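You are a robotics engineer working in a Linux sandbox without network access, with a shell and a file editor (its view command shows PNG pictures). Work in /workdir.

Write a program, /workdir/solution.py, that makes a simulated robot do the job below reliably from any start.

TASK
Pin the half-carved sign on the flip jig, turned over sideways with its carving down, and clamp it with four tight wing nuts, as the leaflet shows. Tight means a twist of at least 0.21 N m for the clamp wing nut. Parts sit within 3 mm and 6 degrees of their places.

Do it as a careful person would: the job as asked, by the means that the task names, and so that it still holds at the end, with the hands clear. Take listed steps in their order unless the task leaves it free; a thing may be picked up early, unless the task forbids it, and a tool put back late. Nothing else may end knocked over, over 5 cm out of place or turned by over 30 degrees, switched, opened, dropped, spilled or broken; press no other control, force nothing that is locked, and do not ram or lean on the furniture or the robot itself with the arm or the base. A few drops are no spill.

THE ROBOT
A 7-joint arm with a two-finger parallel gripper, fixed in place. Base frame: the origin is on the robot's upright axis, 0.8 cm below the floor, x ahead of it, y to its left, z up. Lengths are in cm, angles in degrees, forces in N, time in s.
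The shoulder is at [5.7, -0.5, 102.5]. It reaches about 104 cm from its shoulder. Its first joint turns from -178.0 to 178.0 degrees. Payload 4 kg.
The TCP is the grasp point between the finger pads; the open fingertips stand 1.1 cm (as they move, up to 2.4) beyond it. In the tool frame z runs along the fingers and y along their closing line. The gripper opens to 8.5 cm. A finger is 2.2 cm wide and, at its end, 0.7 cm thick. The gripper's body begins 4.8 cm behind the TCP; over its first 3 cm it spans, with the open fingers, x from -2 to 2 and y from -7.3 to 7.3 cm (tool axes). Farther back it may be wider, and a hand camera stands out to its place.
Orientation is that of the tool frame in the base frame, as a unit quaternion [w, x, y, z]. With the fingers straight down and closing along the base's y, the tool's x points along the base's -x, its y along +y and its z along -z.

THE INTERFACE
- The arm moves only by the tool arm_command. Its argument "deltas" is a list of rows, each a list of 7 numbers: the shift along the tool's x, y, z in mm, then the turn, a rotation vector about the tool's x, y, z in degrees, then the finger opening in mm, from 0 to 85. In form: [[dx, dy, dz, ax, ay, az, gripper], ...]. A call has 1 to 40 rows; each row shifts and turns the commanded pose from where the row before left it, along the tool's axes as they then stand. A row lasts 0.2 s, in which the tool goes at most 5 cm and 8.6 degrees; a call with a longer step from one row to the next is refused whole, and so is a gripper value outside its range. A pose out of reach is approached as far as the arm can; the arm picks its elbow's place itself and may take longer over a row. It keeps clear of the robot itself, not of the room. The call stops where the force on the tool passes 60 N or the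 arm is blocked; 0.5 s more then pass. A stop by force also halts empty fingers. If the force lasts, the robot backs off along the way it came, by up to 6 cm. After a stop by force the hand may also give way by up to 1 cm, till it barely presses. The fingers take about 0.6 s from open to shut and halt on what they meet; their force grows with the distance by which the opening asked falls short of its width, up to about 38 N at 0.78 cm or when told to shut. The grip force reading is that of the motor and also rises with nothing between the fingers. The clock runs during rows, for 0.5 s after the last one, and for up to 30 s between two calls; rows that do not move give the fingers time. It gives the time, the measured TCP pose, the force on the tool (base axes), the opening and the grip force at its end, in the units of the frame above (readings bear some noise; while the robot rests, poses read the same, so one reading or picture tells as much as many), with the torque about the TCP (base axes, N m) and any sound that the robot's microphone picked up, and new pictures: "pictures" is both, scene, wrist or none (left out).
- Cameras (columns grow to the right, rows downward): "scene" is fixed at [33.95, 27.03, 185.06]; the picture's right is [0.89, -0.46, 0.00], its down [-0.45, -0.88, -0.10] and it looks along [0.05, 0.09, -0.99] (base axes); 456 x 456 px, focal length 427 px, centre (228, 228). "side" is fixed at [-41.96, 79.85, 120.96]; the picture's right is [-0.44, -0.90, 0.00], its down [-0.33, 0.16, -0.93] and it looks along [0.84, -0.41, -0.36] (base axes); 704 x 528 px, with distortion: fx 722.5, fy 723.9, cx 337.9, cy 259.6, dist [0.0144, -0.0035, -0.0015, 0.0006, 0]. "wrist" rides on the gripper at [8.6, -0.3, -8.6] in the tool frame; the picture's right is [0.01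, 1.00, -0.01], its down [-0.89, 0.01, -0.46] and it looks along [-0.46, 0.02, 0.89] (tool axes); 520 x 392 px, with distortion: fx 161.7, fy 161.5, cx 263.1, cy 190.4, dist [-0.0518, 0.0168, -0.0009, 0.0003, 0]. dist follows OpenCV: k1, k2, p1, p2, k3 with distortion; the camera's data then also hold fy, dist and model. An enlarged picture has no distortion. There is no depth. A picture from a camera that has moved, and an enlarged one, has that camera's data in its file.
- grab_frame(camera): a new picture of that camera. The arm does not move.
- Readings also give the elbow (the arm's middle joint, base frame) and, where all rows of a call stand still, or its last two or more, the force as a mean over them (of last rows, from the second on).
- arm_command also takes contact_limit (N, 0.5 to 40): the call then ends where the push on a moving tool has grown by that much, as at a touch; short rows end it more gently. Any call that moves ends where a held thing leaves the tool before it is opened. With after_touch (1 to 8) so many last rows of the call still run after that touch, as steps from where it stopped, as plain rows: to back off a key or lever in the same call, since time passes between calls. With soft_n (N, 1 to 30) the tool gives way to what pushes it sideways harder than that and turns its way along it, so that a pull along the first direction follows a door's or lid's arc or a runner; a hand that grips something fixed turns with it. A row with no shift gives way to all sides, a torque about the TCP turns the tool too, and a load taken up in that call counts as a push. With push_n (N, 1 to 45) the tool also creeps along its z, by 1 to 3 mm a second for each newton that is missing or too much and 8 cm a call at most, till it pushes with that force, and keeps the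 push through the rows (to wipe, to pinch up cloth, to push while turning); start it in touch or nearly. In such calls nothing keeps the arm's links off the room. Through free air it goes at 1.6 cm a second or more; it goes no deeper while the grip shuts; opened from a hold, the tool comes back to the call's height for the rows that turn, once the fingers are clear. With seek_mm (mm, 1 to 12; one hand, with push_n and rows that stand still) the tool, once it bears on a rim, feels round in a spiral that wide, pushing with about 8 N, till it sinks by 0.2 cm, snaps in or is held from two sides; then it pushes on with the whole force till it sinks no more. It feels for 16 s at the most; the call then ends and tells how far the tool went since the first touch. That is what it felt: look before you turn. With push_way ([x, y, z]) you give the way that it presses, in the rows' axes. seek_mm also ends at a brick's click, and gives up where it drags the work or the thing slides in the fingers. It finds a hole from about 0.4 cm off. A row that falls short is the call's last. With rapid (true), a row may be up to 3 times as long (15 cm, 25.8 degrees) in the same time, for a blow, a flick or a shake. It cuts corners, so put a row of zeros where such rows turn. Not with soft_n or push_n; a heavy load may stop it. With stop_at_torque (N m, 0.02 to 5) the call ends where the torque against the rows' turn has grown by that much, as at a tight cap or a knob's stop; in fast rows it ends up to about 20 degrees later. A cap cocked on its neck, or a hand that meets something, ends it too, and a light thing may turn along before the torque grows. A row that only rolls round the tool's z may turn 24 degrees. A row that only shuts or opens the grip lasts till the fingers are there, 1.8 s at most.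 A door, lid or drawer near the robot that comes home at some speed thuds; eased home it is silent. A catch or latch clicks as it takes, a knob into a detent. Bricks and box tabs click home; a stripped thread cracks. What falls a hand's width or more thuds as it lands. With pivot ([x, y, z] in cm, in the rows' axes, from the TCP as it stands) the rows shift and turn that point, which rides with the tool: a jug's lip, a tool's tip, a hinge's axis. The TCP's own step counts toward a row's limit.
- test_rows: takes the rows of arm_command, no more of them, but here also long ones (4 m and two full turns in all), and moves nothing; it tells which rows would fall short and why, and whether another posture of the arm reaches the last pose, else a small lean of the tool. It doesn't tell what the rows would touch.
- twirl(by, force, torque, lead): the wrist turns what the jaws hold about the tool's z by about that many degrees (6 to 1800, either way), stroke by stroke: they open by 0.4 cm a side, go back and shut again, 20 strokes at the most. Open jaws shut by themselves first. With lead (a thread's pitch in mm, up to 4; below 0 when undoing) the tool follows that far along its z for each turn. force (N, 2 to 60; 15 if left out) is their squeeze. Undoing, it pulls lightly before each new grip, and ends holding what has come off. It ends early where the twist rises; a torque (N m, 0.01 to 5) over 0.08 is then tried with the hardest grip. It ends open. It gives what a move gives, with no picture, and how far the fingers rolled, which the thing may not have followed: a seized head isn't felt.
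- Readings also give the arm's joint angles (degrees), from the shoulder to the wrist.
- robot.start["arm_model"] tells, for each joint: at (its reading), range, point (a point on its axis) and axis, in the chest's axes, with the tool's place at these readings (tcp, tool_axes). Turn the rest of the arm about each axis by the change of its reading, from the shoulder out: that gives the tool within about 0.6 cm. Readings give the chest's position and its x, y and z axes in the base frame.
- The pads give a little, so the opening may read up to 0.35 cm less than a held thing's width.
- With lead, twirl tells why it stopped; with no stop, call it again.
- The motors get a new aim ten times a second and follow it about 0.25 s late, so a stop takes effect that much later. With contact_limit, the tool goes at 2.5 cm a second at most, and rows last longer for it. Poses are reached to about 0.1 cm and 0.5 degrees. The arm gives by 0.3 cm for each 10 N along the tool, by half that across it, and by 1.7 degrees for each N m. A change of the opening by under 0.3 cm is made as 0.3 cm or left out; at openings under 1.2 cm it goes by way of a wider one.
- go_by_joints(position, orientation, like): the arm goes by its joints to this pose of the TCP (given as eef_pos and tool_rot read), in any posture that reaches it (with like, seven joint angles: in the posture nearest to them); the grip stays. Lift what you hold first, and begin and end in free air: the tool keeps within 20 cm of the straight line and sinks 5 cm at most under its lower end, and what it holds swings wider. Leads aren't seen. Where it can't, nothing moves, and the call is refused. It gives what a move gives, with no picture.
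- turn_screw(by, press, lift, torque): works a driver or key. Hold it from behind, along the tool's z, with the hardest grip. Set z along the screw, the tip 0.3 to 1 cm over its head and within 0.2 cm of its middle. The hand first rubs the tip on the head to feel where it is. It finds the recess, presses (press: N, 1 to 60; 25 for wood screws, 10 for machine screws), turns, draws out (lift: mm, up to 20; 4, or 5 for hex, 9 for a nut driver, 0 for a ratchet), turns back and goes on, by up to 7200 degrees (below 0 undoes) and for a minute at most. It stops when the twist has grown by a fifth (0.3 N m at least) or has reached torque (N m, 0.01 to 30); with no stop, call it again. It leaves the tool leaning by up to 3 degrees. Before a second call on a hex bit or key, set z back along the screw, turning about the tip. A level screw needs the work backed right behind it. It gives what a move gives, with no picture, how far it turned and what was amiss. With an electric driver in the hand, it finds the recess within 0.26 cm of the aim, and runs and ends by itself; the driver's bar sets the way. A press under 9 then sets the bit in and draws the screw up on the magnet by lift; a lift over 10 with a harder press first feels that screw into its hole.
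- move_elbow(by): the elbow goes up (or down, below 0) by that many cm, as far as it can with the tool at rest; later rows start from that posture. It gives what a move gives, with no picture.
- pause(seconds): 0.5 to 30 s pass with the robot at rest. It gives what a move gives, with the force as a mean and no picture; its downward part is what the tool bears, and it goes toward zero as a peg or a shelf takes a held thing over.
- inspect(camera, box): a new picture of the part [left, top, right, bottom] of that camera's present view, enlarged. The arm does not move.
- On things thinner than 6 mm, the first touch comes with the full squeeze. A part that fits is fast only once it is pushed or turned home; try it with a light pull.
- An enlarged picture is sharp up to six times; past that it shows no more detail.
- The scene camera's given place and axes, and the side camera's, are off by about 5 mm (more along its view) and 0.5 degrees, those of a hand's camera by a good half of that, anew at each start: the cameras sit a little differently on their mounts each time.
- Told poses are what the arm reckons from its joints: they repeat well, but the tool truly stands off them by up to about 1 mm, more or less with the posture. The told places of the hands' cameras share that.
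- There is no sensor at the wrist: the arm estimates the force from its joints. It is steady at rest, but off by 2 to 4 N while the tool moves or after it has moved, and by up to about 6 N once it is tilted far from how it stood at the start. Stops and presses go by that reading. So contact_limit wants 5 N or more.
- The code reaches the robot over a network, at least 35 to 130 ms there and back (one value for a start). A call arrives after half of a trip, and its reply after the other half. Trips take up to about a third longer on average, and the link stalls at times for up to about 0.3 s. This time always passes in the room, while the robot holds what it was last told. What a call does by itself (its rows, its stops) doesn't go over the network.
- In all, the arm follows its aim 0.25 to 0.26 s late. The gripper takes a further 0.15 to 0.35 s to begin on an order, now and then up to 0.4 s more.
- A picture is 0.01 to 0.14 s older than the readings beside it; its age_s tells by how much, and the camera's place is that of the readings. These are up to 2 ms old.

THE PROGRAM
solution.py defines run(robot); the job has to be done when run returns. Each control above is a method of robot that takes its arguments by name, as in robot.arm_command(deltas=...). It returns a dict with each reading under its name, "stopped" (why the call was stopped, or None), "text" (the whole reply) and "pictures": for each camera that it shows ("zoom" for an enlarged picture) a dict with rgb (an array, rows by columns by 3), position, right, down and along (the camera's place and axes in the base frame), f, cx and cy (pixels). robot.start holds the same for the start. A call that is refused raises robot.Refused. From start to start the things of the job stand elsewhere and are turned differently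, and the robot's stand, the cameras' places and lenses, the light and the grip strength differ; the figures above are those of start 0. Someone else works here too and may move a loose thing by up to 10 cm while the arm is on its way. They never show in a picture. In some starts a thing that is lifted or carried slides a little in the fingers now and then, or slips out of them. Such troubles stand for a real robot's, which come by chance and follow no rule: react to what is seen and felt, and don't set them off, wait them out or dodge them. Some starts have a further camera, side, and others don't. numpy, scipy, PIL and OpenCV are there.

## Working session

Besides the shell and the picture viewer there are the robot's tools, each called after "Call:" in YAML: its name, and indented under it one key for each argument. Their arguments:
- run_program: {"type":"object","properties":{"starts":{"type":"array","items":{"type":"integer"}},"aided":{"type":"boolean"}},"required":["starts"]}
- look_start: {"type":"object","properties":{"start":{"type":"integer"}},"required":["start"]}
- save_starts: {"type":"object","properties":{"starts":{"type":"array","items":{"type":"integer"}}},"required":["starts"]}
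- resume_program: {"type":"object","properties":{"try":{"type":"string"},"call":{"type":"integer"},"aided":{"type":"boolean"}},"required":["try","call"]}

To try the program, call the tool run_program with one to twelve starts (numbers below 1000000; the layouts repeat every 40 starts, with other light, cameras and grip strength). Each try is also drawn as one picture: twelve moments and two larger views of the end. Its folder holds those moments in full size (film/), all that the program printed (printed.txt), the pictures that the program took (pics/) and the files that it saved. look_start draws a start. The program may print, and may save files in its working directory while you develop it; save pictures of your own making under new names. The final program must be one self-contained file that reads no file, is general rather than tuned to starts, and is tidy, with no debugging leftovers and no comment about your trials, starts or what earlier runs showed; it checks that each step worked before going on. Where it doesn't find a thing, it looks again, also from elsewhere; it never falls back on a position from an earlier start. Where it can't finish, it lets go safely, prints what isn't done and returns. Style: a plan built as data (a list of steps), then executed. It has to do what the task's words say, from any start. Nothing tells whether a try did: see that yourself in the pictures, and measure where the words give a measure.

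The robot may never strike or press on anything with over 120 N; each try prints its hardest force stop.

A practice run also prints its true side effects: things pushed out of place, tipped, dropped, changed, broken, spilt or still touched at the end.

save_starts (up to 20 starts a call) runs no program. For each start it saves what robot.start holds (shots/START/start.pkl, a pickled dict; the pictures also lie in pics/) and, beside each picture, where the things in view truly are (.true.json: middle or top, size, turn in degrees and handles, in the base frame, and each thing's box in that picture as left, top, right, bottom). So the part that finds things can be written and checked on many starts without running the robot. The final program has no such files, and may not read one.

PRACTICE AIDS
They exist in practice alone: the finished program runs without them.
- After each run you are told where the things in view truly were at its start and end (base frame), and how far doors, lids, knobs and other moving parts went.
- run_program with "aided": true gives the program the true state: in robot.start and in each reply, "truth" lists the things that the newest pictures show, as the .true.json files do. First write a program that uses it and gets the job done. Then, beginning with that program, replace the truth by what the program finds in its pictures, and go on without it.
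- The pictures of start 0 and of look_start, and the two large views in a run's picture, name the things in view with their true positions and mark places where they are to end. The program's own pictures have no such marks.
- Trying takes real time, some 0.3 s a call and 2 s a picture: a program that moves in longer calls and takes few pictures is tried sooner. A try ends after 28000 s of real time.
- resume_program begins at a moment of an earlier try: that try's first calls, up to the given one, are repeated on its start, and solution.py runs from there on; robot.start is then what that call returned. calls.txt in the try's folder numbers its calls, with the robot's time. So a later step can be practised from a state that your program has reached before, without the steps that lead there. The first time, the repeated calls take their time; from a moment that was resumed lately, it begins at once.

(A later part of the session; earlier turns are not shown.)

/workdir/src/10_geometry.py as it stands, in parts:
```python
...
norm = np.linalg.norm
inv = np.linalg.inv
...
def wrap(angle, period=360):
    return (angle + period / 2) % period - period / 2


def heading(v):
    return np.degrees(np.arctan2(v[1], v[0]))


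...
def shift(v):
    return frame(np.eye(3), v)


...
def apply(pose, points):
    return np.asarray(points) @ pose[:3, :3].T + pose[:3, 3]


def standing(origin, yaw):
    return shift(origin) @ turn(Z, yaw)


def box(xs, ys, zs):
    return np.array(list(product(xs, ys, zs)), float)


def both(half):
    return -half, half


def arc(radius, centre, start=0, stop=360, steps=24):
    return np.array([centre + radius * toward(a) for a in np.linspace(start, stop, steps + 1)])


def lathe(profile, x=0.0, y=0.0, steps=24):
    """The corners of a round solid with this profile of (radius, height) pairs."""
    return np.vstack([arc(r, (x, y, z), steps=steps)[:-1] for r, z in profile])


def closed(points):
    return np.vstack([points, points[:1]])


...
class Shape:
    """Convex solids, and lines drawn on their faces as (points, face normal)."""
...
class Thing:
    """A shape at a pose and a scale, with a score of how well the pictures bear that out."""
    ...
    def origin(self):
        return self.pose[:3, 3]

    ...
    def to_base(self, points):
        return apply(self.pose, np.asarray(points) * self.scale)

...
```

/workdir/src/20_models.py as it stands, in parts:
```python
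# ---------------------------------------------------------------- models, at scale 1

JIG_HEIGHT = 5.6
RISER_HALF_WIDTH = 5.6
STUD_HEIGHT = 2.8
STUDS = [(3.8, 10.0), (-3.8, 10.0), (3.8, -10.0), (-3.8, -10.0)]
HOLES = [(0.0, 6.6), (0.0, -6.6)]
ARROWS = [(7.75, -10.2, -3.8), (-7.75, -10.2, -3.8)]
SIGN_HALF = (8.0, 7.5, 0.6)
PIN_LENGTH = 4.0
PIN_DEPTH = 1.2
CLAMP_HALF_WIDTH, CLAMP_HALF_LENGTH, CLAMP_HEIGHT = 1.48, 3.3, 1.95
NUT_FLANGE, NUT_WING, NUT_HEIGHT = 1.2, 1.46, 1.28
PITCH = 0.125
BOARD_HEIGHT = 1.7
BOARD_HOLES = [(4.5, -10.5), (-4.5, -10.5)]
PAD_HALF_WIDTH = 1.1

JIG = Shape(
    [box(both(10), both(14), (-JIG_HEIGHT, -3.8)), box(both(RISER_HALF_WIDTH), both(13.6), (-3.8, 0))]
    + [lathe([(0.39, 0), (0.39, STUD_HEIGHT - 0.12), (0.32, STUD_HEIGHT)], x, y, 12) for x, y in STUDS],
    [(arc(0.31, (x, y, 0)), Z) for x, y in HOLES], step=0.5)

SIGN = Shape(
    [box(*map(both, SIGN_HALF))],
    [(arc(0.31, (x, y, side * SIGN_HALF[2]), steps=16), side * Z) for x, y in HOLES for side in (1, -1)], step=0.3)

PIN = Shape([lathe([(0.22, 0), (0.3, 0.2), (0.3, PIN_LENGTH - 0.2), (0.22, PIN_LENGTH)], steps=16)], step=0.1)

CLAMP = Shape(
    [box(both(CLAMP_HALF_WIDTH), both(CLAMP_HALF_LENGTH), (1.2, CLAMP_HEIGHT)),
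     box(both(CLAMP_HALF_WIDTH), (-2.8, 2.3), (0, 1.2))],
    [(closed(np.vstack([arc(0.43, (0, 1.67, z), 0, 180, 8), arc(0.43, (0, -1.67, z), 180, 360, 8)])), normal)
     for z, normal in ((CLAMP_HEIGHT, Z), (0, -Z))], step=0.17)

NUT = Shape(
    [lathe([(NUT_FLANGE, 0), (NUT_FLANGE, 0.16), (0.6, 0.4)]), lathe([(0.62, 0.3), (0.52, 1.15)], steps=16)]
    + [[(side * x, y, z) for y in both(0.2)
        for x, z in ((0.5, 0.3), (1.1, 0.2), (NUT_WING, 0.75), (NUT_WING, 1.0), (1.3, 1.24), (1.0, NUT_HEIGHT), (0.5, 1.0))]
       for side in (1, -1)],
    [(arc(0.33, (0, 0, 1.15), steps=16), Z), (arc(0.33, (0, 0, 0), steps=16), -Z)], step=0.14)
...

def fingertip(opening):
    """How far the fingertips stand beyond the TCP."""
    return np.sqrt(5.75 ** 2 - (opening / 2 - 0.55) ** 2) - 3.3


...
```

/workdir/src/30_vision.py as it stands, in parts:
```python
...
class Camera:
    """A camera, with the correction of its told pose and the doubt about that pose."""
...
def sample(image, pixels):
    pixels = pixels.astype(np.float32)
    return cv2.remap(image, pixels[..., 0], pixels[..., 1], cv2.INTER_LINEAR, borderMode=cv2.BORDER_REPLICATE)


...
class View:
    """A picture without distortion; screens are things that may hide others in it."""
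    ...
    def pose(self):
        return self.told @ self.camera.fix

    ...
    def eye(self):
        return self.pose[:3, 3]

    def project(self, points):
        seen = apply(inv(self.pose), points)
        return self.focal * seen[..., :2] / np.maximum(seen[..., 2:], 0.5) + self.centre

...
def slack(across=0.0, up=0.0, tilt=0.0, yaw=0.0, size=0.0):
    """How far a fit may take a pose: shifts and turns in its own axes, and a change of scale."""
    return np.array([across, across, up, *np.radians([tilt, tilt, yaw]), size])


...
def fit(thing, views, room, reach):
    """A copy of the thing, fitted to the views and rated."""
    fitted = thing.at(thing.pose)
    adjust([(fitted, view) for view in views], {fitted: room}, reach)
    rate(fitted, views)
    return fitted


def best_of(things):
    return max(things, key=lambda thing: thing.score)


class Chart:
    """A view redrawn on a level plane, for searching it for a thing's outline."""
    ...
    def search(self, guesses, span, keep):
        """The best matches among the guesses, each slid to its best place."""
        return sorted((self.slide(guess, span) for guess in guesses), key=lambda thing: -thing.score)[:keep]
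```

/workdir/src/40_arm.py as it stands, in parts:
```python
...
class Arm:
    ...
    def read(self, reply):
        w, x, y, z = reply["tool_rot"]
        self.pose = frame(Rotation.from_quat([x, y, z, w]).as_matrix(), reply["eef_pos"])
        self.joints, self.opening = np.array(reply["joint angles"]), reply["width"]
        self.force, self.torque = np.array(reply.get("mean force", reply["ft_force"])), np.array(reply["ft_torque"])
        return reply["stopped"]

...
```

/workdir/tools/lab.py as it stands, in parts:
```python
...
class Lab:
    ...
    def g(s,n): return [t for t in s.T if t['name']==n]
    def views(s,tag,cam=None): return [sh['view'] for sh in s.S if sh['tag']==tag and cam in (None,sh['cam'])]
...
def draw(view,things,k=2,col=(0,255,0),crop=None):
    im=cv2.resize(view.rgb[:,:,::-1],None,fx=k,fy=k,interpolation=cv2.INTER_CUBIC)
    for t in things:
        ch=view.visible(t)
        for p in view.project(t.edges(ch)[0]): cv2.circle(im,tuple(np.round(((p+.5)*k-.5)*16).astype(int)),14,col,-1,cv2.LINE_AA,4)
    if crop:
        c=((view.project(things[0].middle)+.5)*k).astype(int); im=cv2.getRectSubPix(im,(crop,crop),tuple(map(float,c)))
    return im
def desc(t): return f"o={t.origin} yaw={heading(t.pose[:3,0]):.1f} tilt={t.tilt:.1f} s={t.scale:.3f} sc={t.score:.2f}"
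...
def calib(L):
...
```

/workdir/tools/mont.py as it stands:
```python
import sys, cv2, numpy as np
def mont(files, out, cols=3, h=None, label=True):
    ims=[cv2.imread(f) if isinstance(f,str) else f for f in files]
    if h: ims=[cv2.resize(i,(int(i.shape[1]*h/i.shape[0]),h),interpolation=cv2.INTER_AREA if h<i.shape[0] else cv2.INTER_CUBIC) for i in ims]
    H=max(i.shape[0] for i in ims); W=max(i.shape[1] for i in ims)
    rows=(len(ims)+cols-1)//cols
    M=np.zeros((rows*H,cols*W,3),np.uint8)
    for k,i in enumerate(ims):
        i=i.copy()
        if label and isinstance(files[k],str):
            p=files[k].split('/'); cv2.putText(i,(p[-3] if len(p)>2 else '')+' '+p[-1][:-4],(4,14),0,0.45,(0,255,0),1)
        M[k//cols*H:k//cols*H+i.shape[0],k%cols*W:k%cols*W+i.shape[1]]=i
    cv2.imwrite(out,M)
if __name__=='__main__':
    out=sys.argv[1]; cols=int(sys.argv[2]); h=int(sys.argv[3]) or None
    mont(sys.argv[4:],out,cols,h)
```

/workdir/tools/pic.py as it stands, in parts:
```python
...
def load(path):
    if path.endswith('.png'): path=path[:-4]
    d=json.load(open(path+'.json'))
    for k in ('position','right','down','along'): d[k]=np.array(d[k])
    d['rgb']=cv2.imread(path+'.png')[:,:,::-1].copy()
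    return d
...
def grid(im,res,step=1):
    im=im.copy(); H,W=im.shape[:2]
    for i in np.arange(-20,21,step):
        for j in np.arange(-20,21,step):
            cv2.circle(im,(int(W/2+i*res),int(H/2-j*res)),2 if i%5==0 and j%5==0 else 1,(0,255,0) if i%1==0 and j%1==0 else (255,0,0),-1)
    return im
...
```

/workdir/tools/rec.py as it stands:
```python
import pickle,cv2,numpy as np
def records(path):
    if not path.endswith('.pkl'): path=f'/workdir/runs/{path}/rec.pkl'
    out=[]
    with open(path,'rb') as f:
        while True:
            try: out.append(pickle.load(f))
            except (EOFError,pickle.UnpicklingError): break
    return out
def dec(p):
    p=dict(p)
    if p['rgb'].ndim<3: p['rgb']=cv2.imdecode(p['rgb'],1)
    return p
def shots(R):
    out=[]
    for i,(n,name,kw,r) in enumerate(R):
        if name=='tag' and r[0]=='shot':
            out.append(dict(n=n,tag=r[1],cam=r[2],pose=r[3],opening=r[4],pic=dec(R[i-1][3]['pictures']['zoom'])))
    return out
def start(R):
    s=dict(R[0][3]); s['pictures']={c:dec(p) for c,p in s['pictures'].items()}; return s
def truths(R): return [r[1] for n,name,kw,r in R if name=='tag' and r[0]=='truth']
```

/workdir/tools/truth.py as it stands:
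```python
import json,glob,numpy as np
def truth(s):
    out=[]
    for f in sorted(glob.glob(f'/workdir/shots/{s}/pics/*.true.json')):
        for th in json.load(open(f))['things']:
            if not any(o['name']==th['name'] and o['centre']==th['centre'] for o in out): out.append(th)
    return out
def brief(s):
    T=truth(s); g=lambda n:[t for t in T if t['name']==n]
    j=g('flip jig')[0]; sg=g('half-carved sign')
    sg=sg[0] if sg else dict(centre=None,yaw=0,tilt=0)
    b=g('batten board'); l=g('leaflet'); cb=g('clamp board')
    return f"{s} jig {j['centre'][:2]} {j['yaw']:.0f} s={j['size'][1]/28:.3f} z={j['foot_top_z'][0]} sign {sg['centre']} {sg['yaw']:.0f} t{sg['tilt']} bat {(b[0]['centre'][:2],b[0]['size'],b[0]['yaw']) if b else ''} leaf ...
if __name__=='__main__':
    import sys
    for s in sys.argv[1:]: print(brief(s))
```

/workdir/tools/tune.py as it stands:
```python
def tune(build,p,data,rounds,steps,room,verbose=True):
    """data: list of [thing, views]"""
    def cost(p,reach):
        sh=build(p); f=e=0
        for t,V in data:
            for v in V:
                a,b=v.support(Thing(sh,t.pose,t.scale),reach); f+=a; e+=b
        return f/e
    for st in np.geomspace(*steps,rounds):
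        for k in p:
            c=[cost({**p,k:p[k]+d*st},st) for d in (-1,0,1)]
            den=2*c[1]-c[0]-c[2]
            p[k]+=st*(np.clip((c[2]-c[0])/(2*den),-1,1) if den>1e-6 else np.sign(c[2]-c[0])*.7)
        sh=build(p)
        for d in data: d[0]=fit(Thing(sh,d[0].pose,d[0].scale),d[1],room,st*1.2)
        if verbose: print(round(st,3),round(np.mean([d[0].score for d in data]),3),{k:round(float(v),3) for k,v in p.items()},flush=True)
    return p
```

View /workdir/view/a.png

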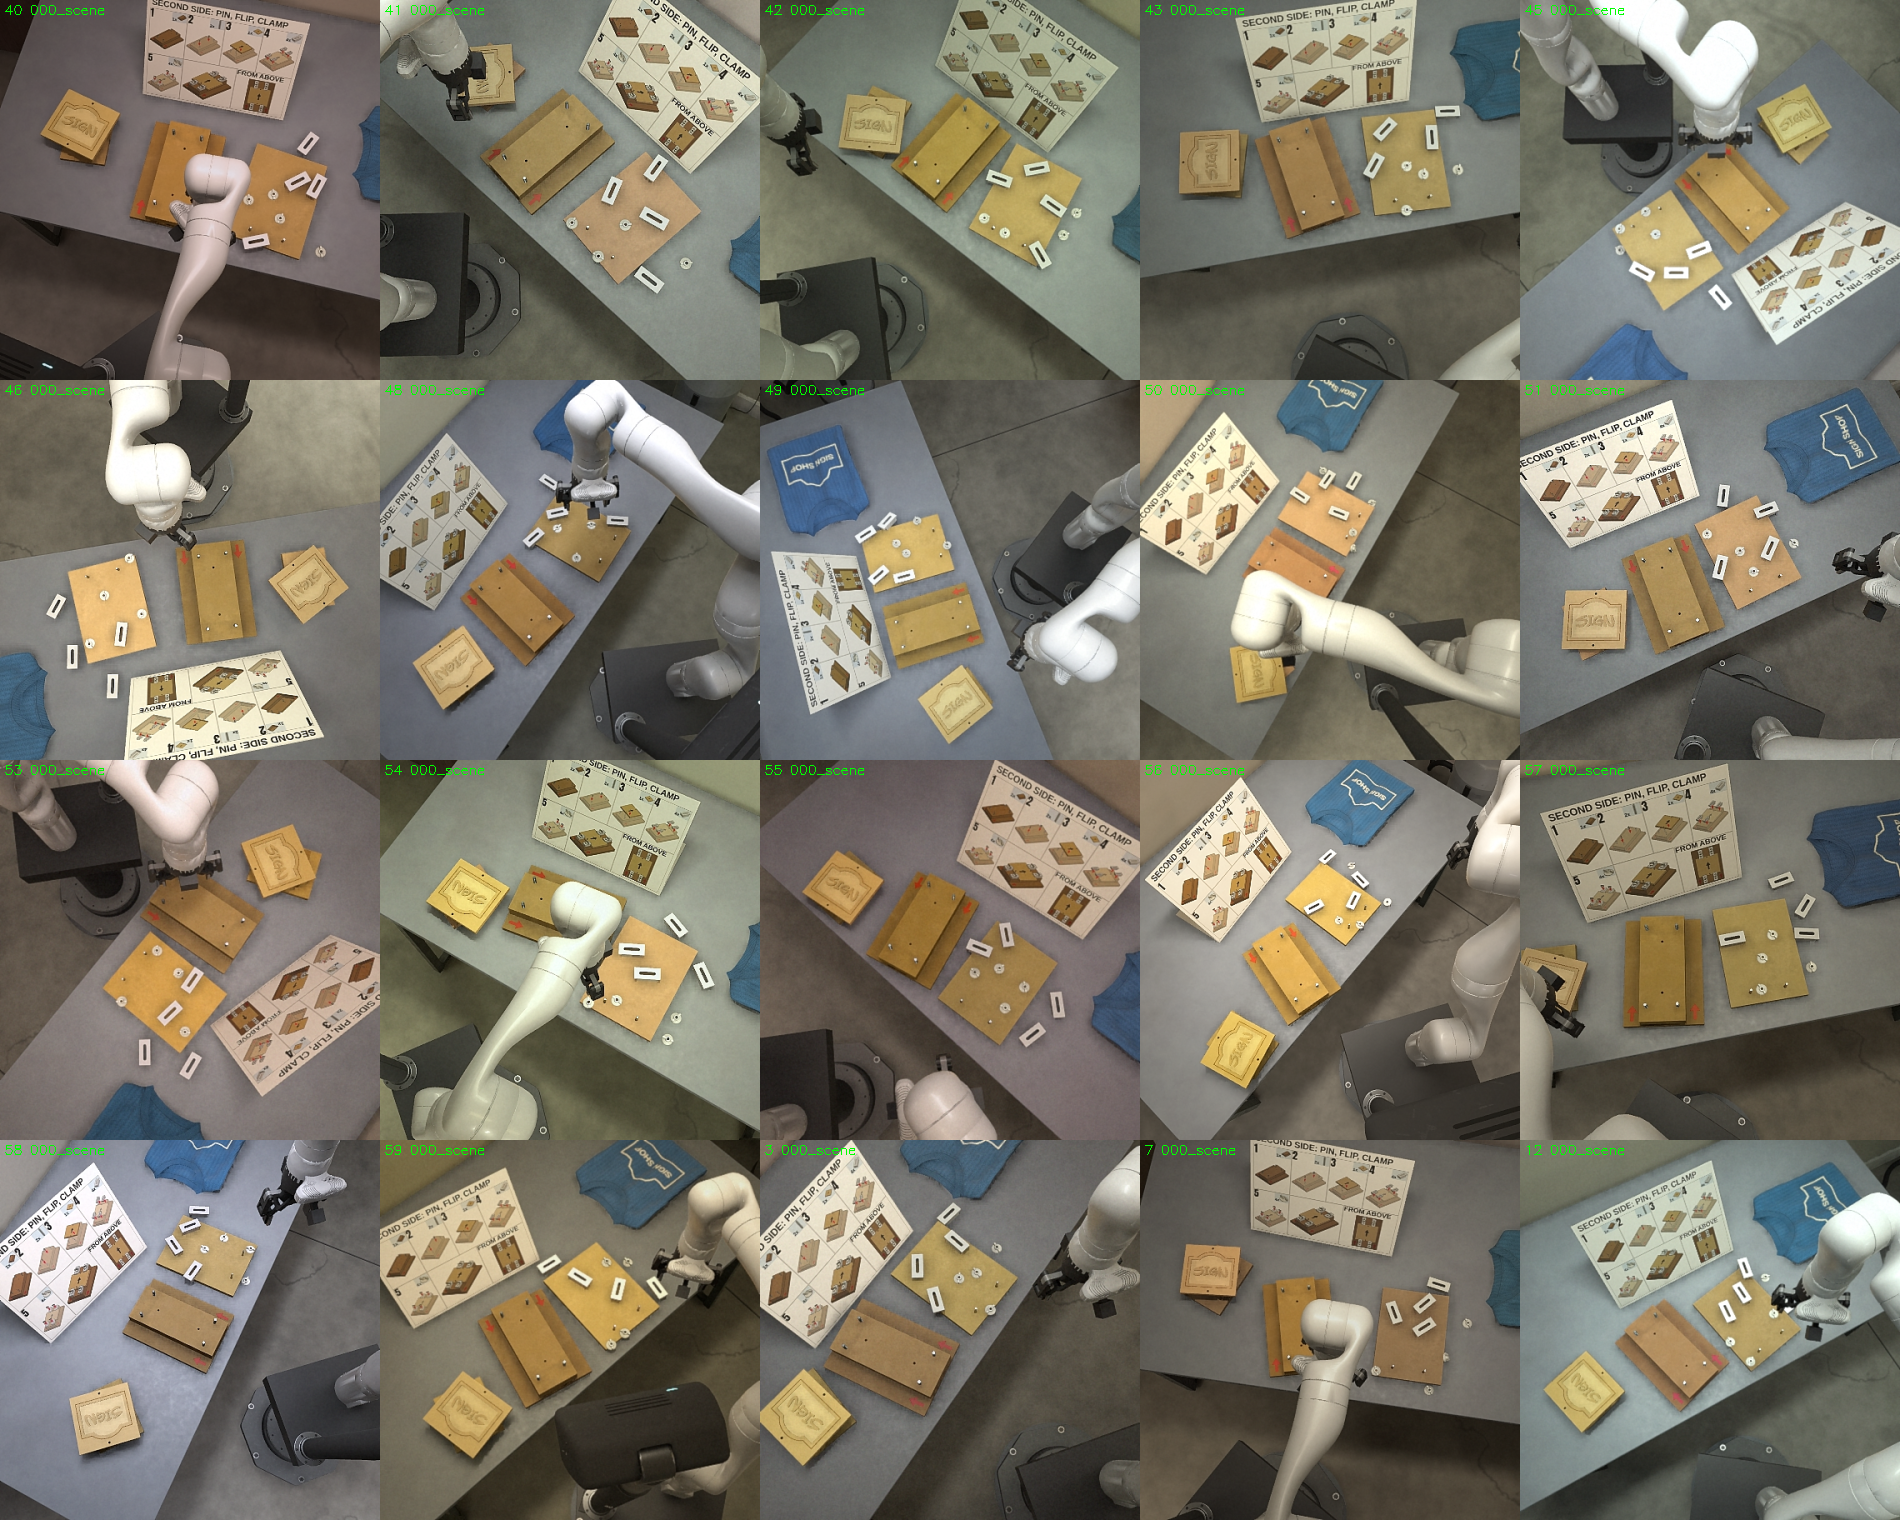

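```bash
cd /workdir && rm view/a.png; python3 - <<'EOF'
exec(open('/workdir/tools/lab.py').read())
from pic import grid
from truth import truth
print(sorted({t['name'] for s in range(20) for t in truth(s)}))
for s in range(20):
    T=truth(s)+truth(s+40); g=lambda n:[t for t in T if t['name']==n]
    J=g('flip jig')[0]; sc=J['size'][1]/28; jp=inv(standing(J['centre'],J['yaw']))
    b=g('batten board'); S=g('half-carved sign')[0]; l=g('leaflet'); cb=g('clamp board')
    print(s,f'{sc:.3f}','sign',apply(jp,S['centre'])[:2].round(0),round(wrap(S['yaw']-J['yaw'])),(np.array(S['size'])/sc).round(1)[0],round((S['foot_top_z'][0]-J['foot_top_z'][0]),1),
      'bat',(b[0]['size'],apply(inv(standing(b[0]['centre'],b[0]['yaw'])),S['centre'])[:2].round(1).tolist(),round(wrap(b[0]['yaw']-J['yaw']))) if b else '',
      'leaf',l and l[0]['size'],'cb',cb and (np.array(cb[0]['size'])/sc).round(1))
ims=[]
for s in (47,52):
    L=Lab(f'008_start{s}'); j=calib(L); S=L.g('half-carved sign')[0]; V=L.views('sign')
    t=fit(Thing(SIGN,standing(S['centre'],S['yaw']),L.scale),V,slack(1,.1,.1,2,.02),.5); print(desc(t),L.scale,S['centre'])
    res=40; A,B=np.meshgrid((np.arange(680)+.5)/res-8.5,8.5-(np.arange(680)+.5)/res)
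    ims.append(grid(sample(V[0].rgb[:,:,::-1].copy(),V[0].project(t.to_base(np.stack([A,B,A*0+.6],-1)))),res,1))
mont(ims,'view/a.png',2,None)
EOF
```

```text
['batten board', 'clamp board', 'clamp wing nut', 'dowel pin', 'flip jig', 'half-carved sign', 'leaflet', 'toe clamp']
0 1.036 sign [-30.   7.] -13 16.0 5.5 bat  leaf [] cb [20.  27.   1.7]
1 1.046 sign [-26.   0.] -37 16.0 5.6 bat ([13.3, 16.0, 5.6], [1.6, -2.1], 9) leaf [42.0, 19.3, 26.5] cb [20.  26.9  1.7]
2 1.018 sign [-20.  -9.] 34 16.0 5.5 bat ([12.6, 18.3, 5.5], [1.0, -2.5], 15) leaf [] cb []
3 1.021 sign [-23.  11.] 73 16.1 5.3 bat  leaf [] cb [20.1 27.   1.7]
4 1.079 sign [-31.   3.] -98 16.0 5.5 bat  leaf [] cb [20.  27.   1.7]
5 1.064 sign [-29.  -5.] 167 16.0 6.2 bat  leaf [] cb [20.  27.   1.7]
6 0.968 sign [-24.   1.] 31 16.0 6.1 bat  leaf [] cb [20.  27.   1.7]
7 0.943 sign [-23.  17.] -9 16.0 5.8 bat  leaf [] cb [19.9 26.9  1.7]
8 1.029 sign [24.  1.] -7 16.0 5.4 bat  leaf [] cb [20.  27.   1.7]
9 1.025 sign [-24.   0.] -70 16.0 5.6 bat ([13.4, 17.2, 5.6], [1.1, 0.5], 19) leaf [] cb []
10 1.021 sign [-32.  -8.] -137 16.1 5.4 bat ([12.9, 17.7, 5.4], [-1.6, -1.6], -17) leaf [] cb []
11 1.046 sign [22. -0.] 158 16.0 5.5 bat ([13.3, 16.5, 5.5], [2.1, 0.0], -177) leaf [] cb [20.  26.9  1.7]
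12 1.032 sign [-25.   8.] 91 16.0 5.8 bat ([12.9, 18.0, 5.8], [1.3, -1.7], 0) leaf [] cb [20.  26.9  1.7]
13 1.007 sign [-23.   9.] 56 16.0 5.6 bat ([13.9, 18.0, 5.7], [1.0, -2.8], 17) leaf [42.0, 19.3, 26.5] cb [20.1 27.   1.7]
14 1.057 sign [  7. -26.] -101 16.0 5.4 bat  leaf [] cb [20.1 27.1  1.7]
15 0.993 sign [24.  2.] 175 16.0 5.3 bat  leaf [] cb [20.  27.   1.7]
16 0.982 sign [25. 12.] -152 16.0 5.9 bat  leaf [] cb [20.1 27.   1.7]
17 0.954 sign [-27.  -4.] 164 16.0 5.3 bat ([13.5, 16.6, 5.3], [1.0, -2.4], 5) leaf [] cb []
18 0.971 sign [-33.   4.] 133 16.1 6.1 bat  leaf [] cb [20.1 27.1  1.8]
19 1.036 sign [24. 10.] -66 16.0 6.2 bat  leaf [] cb [20.  26.9  1.7]
o=[46.562 56.58  79.699] yaw=-54.8 tilt=0.1 s=0.939 sc=0.95 0.9428571428571428 [46.6, 56.6, 79.7]
o=[28.78  55.547 79.5  ] yaw=53.5 tilt=0.0 s=1.033 sc=0.95 1.032142857142857 [28.8, 55.5, 79.5]
```

View /workdir/view/a.png

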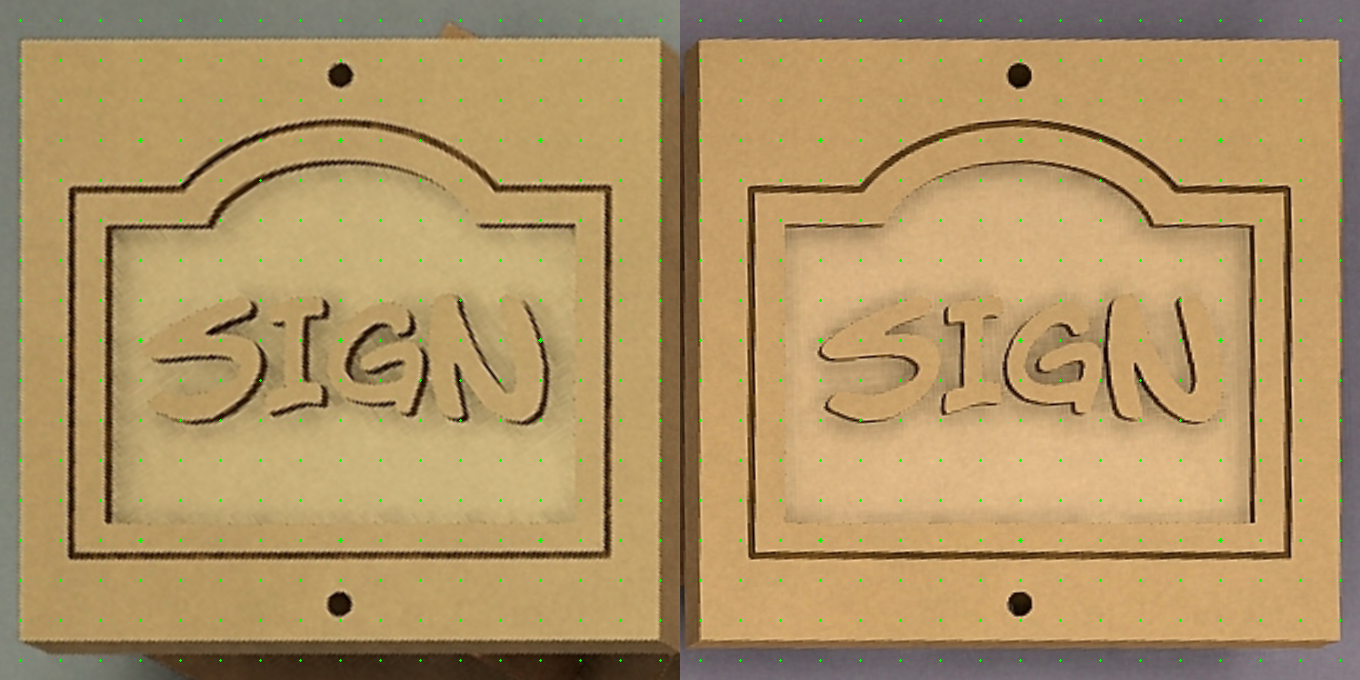

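```bash
cd /workdir && python3 - <<'EOF'
p='src/20_models.py'; s=open(p).read()
head='''# ---------------------------------------------------------------- models, at scale 1

JIG_HEIGHT, RISER_HEIGHT, RISER_HALF_WIDTH = 5.66, 3.66, 5.6
STUD_HEIGHT = 2.73
STUDS = [(3.8, 10.0), (-3.8, -10.0), (-3.8, 10.0), (3.8, -10.0)]
HOLES = [(0.0, 6.6), (0.0, -6.6)]
ARROWS = np.array([(x, -10.2, -RISER_HEIGHT) for x in (-8.2, -7.75, 7.75, 8.2)])
SIGN_HALF = np.array([8.0, 7.5, 0.6])
PIN_LENGTH, PIN_DEPTH = 4.0, 1.2
CLAMP_HALF_WIDTH, CLAMP_HALF_LENGTH, CLAMP_STEP, CLAMP_HEIGHT = 1.475, 3.29, 1.24, 1.95
NUT_WING, NUT_HEIGHT = 1.44, 1.28
PITCH = 0.125
BOARD_HEIGHT = 1.7
BOARD_HOLES, BOARD_HOLE_DEPTH = [(4.5, -10.5), (-4.5, -10.5)], 1.2
PAD_HALF_WIDTH = 1.1

JIG = Shape(
    [box(both(10), both(14), (-JIG_HEIGHT, -RISER_HEIGHT)), box(both(RISER_HALF_WIDTH), both(13.6), (-RISER_HEIGHT, 0))]
    + [lathe([(0.385, 0), (0.385, STUD_HEIGHT - 0.08), (0.315, STUD_HEIGHT)], x, y, 12) for x, y in STUDS],
    [(arc(0.3, (x, y, 0)), Z) for x, y in HOLES], step=0.5)

SIGN = Shape(
    [box(*map(both, SIGN_HALF))],
    [(arc(0.3, (x, y, side * 0.6), steps=16), side * Z) for x, y in HOLES for side in (1, -1)]
    + [(closed(np.vstack([arc(5.62, (0, -0.1, 0.6), 45, 135, 12), box([-6.8], (3.87, -5.45), [0.6]),
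                          box([6.8], (-5.45, 3.87), [0.6])])), Z)], step=0.3)

PIN = Shape([lathe([(0.225, 0), (0.295, 0.2), (0.295, PIN_LENGTH - 0.2), (0.225, PIN_LENGTH)], steps=16)], step=0.1)

CLAMP = Shape(
    [box(both(CLAMP_HALF_WIDTH), both(CLAMP_HALF_LENGTH), (CLAMP_STEP, CLAMP_HEIGHT)),
     box(both(CLAMP_HALF_WIDTH), (-2.79, 2.46), (0, CLAMP_STEP))],
    [(closed(np.vstack([arc(0.44, (0, 1.69, z), 0, 180, 8), arc(0.44, (0, -1.69, z), 180, 360, 8)])), normal)
     for z, normal in ((CLAMP_HEIGHT, Z), (0, -Z))], step=0.17)

NUT = Shape(
    [lathe([(1.395, 0), (1.395, 0.16), (0.74, 0.4)]), lathe([(0.72, 0.35), (0.57, 1.15)], steps=20)]
    + [[(side * x, y, z) for y in both(0.19) for x, z in
        ((0.5, 0.3), (1.3, 0.15), (NUT_WING, 0.85), (NUT_WING, 1.1), (1.21, 1.25), (0.88, NUT_HEIGHT), (0.5, 1.0))]
       for side in (1, -1)],
    [(arc(0.39, (0, 0, 1.15), steps=16), Z), (arc(0.39, (0, 0, 0), steps=16), -Z)], step=0.14)

BOARD = Shape([box(both(10), both(13.5), (-BOARD_HEIGHT, 0))], step=0.6)

LEAFLET = Shape([[(x, y + back, z) for x in both(21) for y, z in ((0, 0), (13.5, 26.5)) for back in (0, 0.3)]], step=1.0)


'''
s=head+s[s.index('def fingertip'):]
open(p,'w').write(s)
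EOF
python3 - <<'EOF'
exec(open('/workdir/tools/lab.py').read()); exec(open('/workdir/tools/tune.py').read())
import pickle
from truth import truth
ims=[]
for s in (1,13,41,53):
    st=pickle.load(open(f'/workdir/shots/{s}/start.pkl','rb')); T=truth(s); l=[t for t in T if t['name']=='leaflet']
    if not l: continue
    l=l[0]; print(s,l,list(st['pictures']))
    th=Thing(LEAFLET,standing([*l['centre'][:2],l['foot_top_z'][0]],l['yaw'])@shift((0,-9.65,0)))
    for c in st['pictures']:
        if c=='wrist': continue
        p=st['pictures'][c]; v=View(Camera(c,p,0),p); v.rgb=p['rgb']; ims.append(draw(v,[th],k=1.3))
mont(ims,'view/a.png',3,None)
EOF
```

```text
1 {'name': 'leaflet', 'centre': [68.2, 52.4, 87.7], 'size': [42.0, 19.3, 26.5], 'yaw': -47.0, 'tilt': 0, 'foot_top_z': [74.4, 101.0], 'box': [207, 0, 421, 161]} ['scene', 'wrist', 'side']
13 {'name': 'leaflet', 'centre': [64.7, 56.5, 86.4], 'size': [42.0, 19.3, 26.5], 'yaw': -63.0, 'tilt': 0, 'foot_top_z': [73.2, 99.7], 'box': [93, 343, 358, 456]} ['scene', 'wrist', 'side']
53 {'name': 'leaflet', 'centre': [64.7, 56.5, 86.4], 'size': [42.0, 19.3, 26.5], 'yaw': -63.0, 'tilt': 0, 'foot_top_z': [73.2, 99.7], 'box': [252, 210, 456, 404]} ['scene', 'wrist', 'side']
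```

View /workdir/view/a.png

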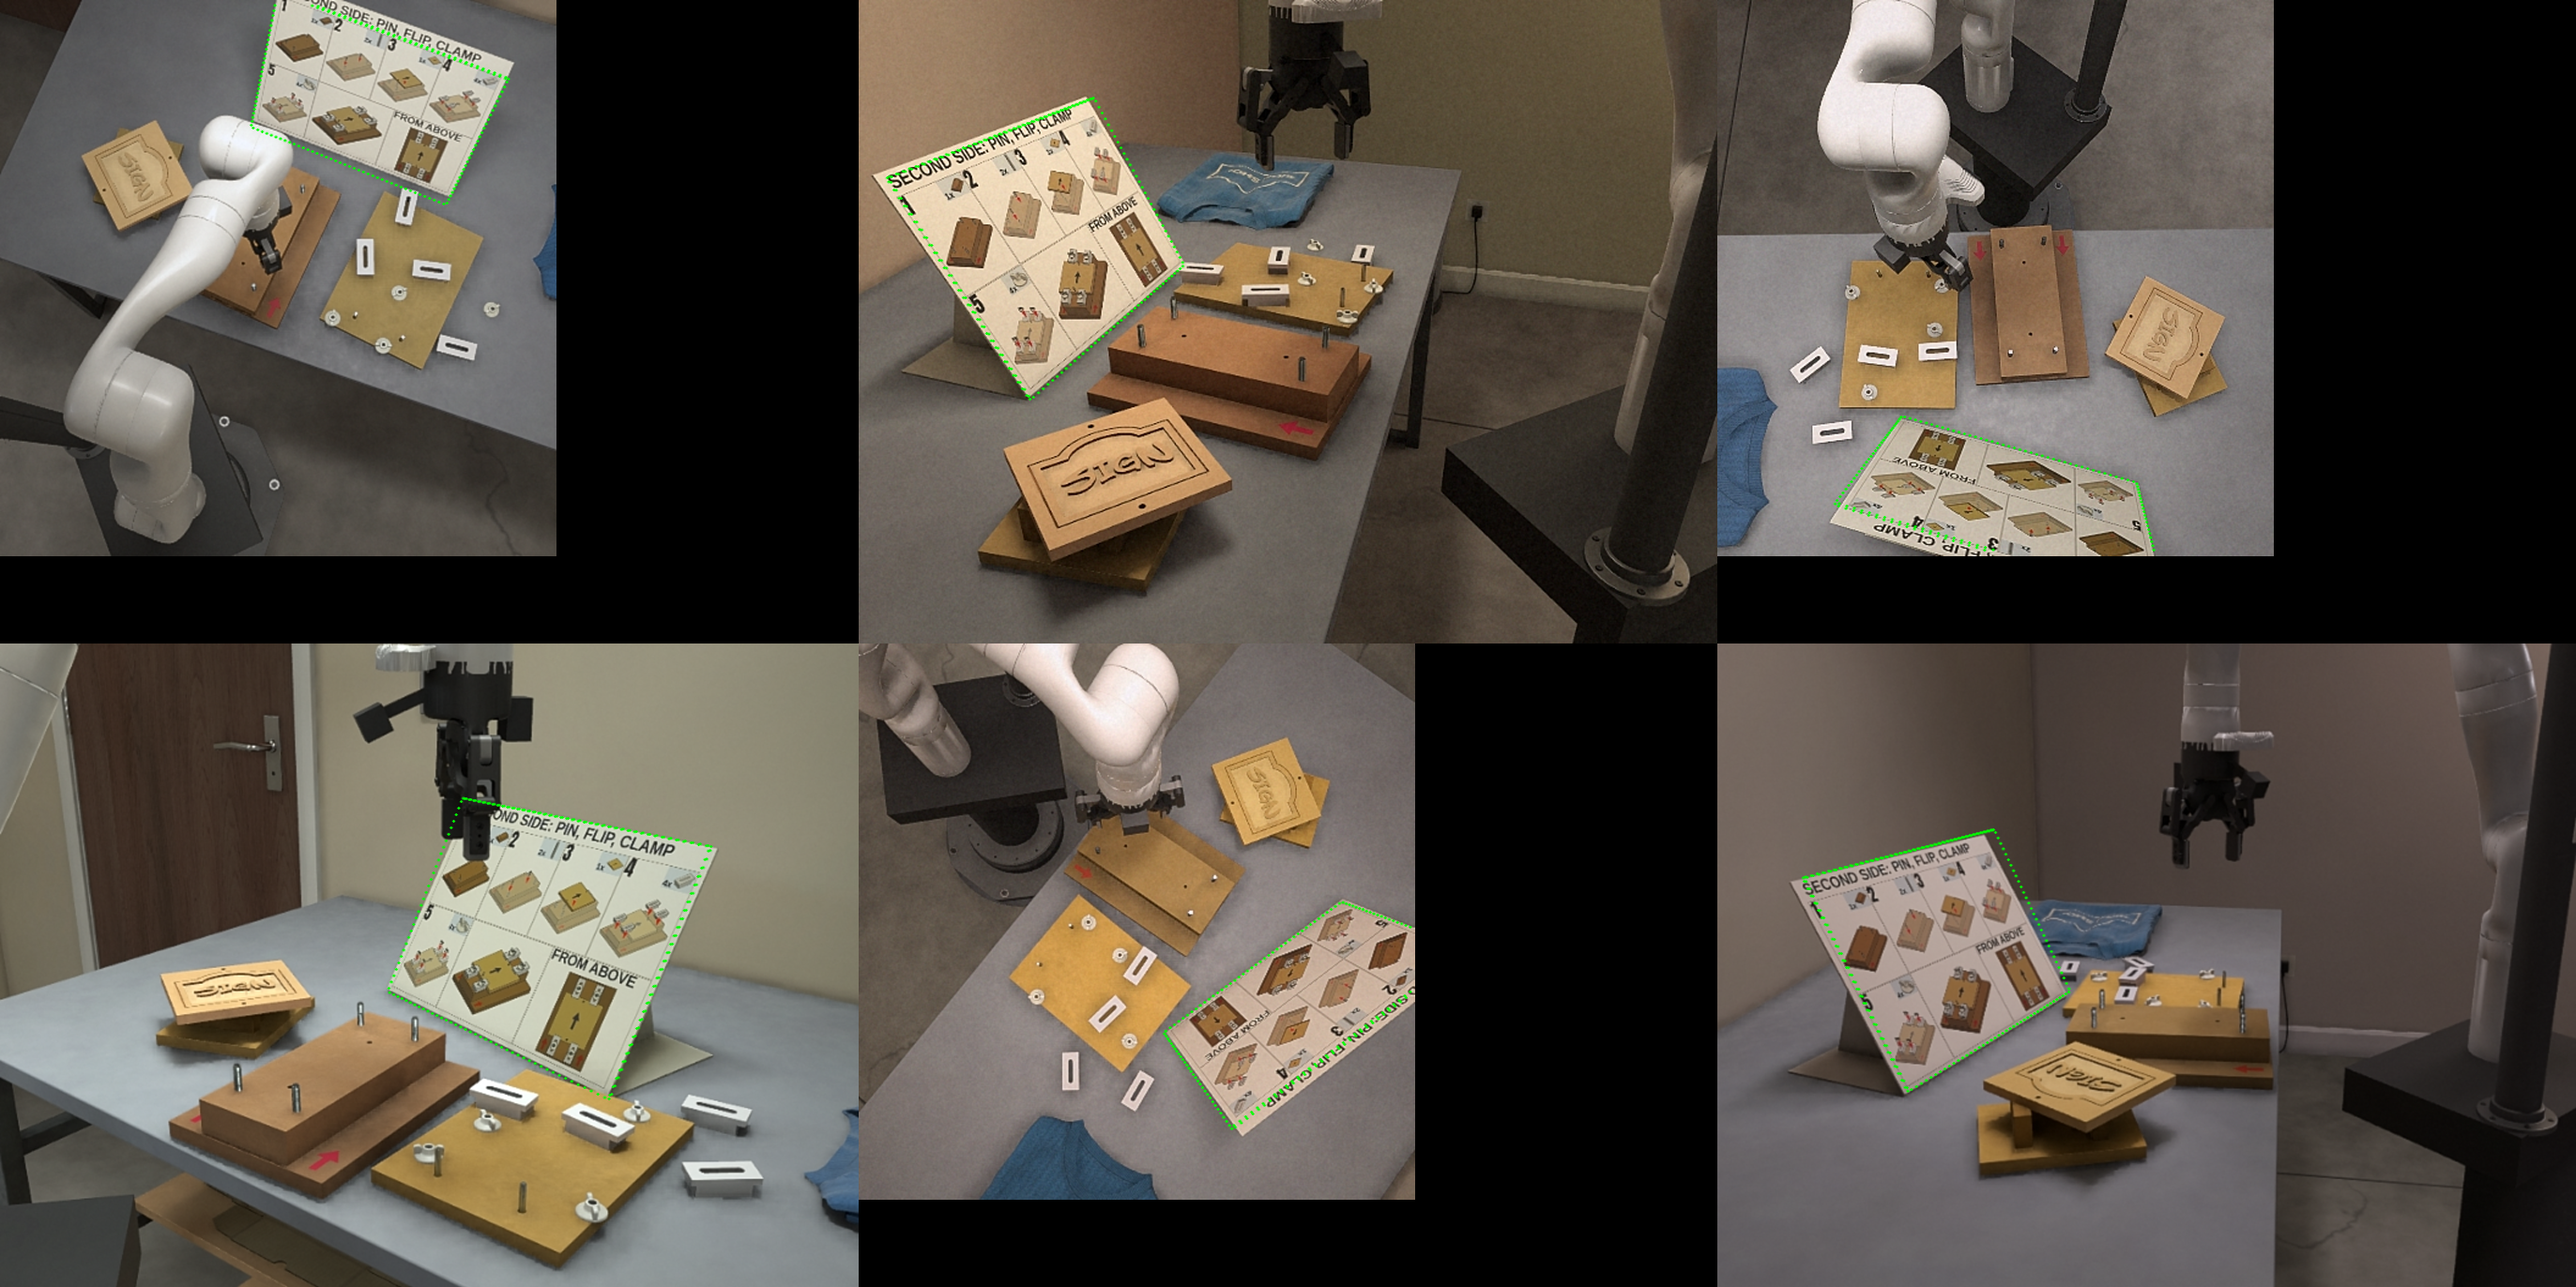

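```bash
cd /workdir && sed -i 's/for y, z in ((0, 0), (13.5, 26.5)) for back in (0, 0.3)/for y, z in ((0, 0.2), (15.4, 26.5)) for back in (0, 0.1)/' src/20_models.py && cat > /tmp/t1.py <<'EOF'
exec(open('/workdir/tools/lab.py').read())
import pickle
from truth import truth
def peaks(chart,values,blur,apart,count,floor=-9):
    values=cv2.GaussianBlur(values.astype(np.float32),(0,0),blur/chart.cell); out=[]
    for _ in range(count):
        _,top,_,(u,v)=cv2.minMaxLoc(values)
        if top<floor: break
        out.append(chart.points[v,u]); cv2.circle(values,(u,v),int(apart/chart.cell),-9,-1)
    return out
def lifted(view,p,z): return view.eye+(p-view.eye)*(z-view.eye[2])/(p[2]-view.eye[2])
ims=[]
for s in list(range(20))+list(range(40,60)):
    st=pickle.load(open(f'/workdir/shots/{s}/start.pkl','rb')); T=truth(s%40)+truth(s%40+40); g=lambda n:[t for t in T if t['name']==n]
    p=st['pictures']['scene']; v=View(Camera('scene',p,0),p); v.rgb=p['rgb']; t0=time.time()
    mid=lifted(v,v.eye+v.pose[:3,2],74); ch=Chart(v,mid,80,.4)
    warm=peaks(ch,(ch.tone[...,0]-ch.tone[...,2])*ch.shown,4,13,5)
    out=[];txt=''
    for sh,h,name,per in ((JIG,5.66,'flip jig',180),(SIGN,6.3,'half-carved sign',90),(BOARD,1.7,'clamp board',180)):
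        sc=(.95,1,1.06) if sh is JIG else (out[0].scale,)
        c=ch.search([Thing(sh,standing(lifted(v,q,74+h),y),k) for q in warm for y in range(0,360 if sh is SIGN else 180,5) for k in sc],8,5)
        b=best_of([fit(t,[v],slack(1,0,0,3,.03),.6) for t in c]); out.append(b)
        tr=g(name); txt+=f' | {name[:5]} {b.score:.2f}'+(f" {norm(b.origin[:2]-tr[0]['centre'][:2]):.1f} {wrap(heading(b.pose[:3,0])-tr[0]['yaw'],360 if sh is SIGN else 180):.0f}" if tr else '')
    busy=np.abs(ch.tone[...,1]-cv2.GaussianBlur(ch.tone[...,1],(0,0),2))*ch.shown
    for t in out: busy[(norm((ch.points-t.origin)[...,:2],axis=2)<t.radius)]=0
    G=[]
    for q in peaks(ch,busy,8,20,3):
        q=lifted(v,q,87); az=heading(q)
        G+=[Thing(LEAFLET,standing(q,az-90+y)@shift(-LEAFLET.middle)) for y in range(-45,46,3)]
    b=best_of([fit(t,[v],slack(1,1,0,3,0),.6) for t in ch.search(G,12,5)]); out.append(b)
    print(s,txt,f'| leaf {b.score:.2f}',b.origin.round(0),round(time.time()-t0,1)); ims.append(draw(v,out,k=1))
EOF
python3 /tmp/t1.py
```

```text
0  | flip  0.77 0.9 0 | half- 0.75 1.1 -0 | clamp 0.72 28.4 6 | leaf 0.86 [63. 62. 74.] 1.3
1  | flip  0.43 1.3 0 | half- 0.57 0.2 0 | clamp 0.47 11.8 -82 | leaf 0.87 [63. 47. 73.] 1.3
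2  | flip  0.81 1.5 0 | half- 0.56 22.6 -124 | clamp 0.84 | leaf 0.90 [55. 58. 72.] 1.2
3  | flip  0.79 1.3 -0 | half- 0.82 1.5 1 | clamp 0.81 1.5 0 | leaf 0.91 [72. 44. 73.] 1.2
4  | flip  0.64 1.8 -0 | half- 0.83 1.1 -0 | clamp 0.82 1.2 0 | leaf 0.93 [61. 50. 74.] 1.2
5  | flip  0.82 1.1 -0 | half- 0.81 1.5 -0 | clamp 0.75 0.8 0 | leaf 0.62 [50. 55. 73.] 1.3
6  | flip  0.77 0.7 0 | half- 0.77 1.0 -0 | clamp 0.83 0.7 -1 | leaf 0.93 [57. 59. 73.] 1.3
7  | flip  0.51 1.4 1 | half- 0.77 1.3 0 | clamp 0.80 1.5 0 | leaf 0.86 [72. 40. 73.] 1.3
8  | flip  0.75 0.5 -0 | half- 0.71 0.7 -0 | clamp 0.49 36.6 -12 | leaf 0.85 [51. 59. 74.] 1.2
9  | flip  0.65 0.5 -0 | half- 0.36 27.8 -21 | clamp 0.75 | leaf 0.97 [45. 64. 74.] 1.2
10  | flip  0.77 1.0 1 | half- 0.53 33.6 48 | clamp 0.79 | leaf 0.88 [58. 59. 72.] 1.2
11  | flip  0.80 0.7 -0 | half- 0.56 25.5 -69 | clamp 0.80 0.8 -0 | leaf 0.77 [49. 57. 74.] 1.3
12  | flip  0.76 0.5 -0 | half- 0.79 0.4 -1 | clamp 0.75 0.7 1 | leaf 0.87 [69. 36. 72.] 1.3
13  | flip  0.83 0.5 0 | half- 0.80 0.2 -0 | clamp 0.70 23.0 4 | leaf 0.34 [41.  3. 74.] 1.3
14  | flip  0.86 1.5 0 | half- 0.40 32.5 -79 | clamp 0.92 1.4 -0 | leaf 0.61 [68. 49. 73.] 1.2
15  | flip  0.78 0.4 -0 | half- 0.84 0.5 -0 | clamp 0.71 24.4 8 | leaf 0.89 [74. 50. 73.] 1.2
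16  | flip  0.78 0.9 0 | half- 0.82 0.9 1 | clamp 0.79 1.0 -0 | leaf 0.81 [72. 36. 72.] 1.2
17  | flip  0.78 2.7 0 | half- 0.52 27.4 -74 | clamp 0.87 | leaf 0.64 [55. 48. 73.] 1.3
18  | flip  0.78 0.4 -0 | half- 0.79 0.3 -1 | clamp 0.75 0.6 -1 | leaf 0.89 [55. 61. 74.] 1.3
19  | flip  0.80 1.4 -0 | half- 0.57 25.9 156 | clamp 0.84 1.7 -1 | leaf 0.93 [41. 65. 73.] 1.2
40  | flip  0.57 1.9 -0 | half- 0.77 1.5 -1 | clamp 0.59 2.1 -0 | leaf 0.93 [61. 60. 74.] 1.2
41  | flip  0.85 0.5 0 | half- 0.48 25.5 128 | clamp 0.74 28.4 2 | leaf 0.71 [61. 46. 74.] 1.1
42  | flip  0.79 1.1 -0 | half- 0.56 21.9 -124 | clamp 0.79 | leaf 0.88 [56. 59. 73.] 1.2
43  | flip  0.79 0.6 -1 | half- 0.78 0.7 0 | clamp 0.79 0.5 -1 | leaf 0.83 [73. 43. 73.] 1.2
44  | flip  0.81 1.1 -1 | half- 0.50 34.5 8 | clamp 0.80 1.4 -0 | leaf 0.86 [62. 49. 74.] 1.2
45  | flip  0.76 0.7 0 | half- 0.77 1.0 0 | clamp 0.83 0.5 0 | leaf 0.85 [49. 57. 73.] 1.1
46  | flip  0.81 1.5 0 | half- 0.82 1.4 -0 | clamp 0.89 1.8 -1 | leaf 0.93 [55. 58. 73.] 1.1
47  | flip  0.66 1.0 0 | half- 0.73 1.0 -0 | clamp 0.83 0.7 -0 | leaf 0.68 [74. 39. 72.] 1.1
48  | flip  0.80 0.8 -1 | half- 0.83 0.9 -1 | clamp 0.73 30.6 -13 | leaf 0.89 [53. 60. 73.] 1.2
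49  | flip  0.84 0.3 -0 | half- 0.43 26.1 70 | clamp 0.76 | leaf 0.90 [44. 64. 74.] 1.1
50  | flip  0.42 23.6 1 | half- 0.61 0.4 -0 | clamp 0.79 | leaf 0.90 [57. 58. 73.] 1.2
51  | flip  0.82 0.7 -1 | half- 0.82 0.8 0 | clamp 0.84 1.0 -0 | leaf 0.91 [50. 57. 73.] 1.2
52  | flip  0.71 0.4 -0 | half- 0.51 27.7 -1 | clamp 0.84 0.5 1 | leaf 0.84 [69. 37. 73.] 1.2
53  | flip  0.70 0.3 0 | half- 0.77 0.1 0 | clamp 0.91 0.5 -0 | leaf 0.88 [56. 52. 73.] 1.1
54  | flip  0.38 31.7 -8 | half- 0.74 0.8 1 | clamp 0.52 6.8 -0 | leaf 0.86 [66. 50. 73.] 1.1
55  | flip  0.81 1.5 0 | half- 0.76 1.3 0 | clamp 0.80 1.6 -0 | leaf 0.86 [73. 52. 72.] 1.1
56  | flip  0.78 1.3 -0 | half- 0.81 1.3 0 | clamp 0.86 1.5 -0 | leaf 0.88 [71. 35. 73.] 1.1
57  | flip  0.80 0.3 0 | half- 0.59 25.0 -74 | clamp 0.83 | leaf 0.92 [56. 45. 72.] 1.2
58  | flip  0.82 0.5 1 | half- 0.86 0.4 0 | clamp 0.84 0.6 0 | leaf 0.92 [56. 61. 73.] 1.1
59  | flip  0.79 2.2 0 | half- 0.52 23.6 156 | clamp 0.75 2.7 -0 | leaf 0.89 [39. 68. 72.] 1.2
```

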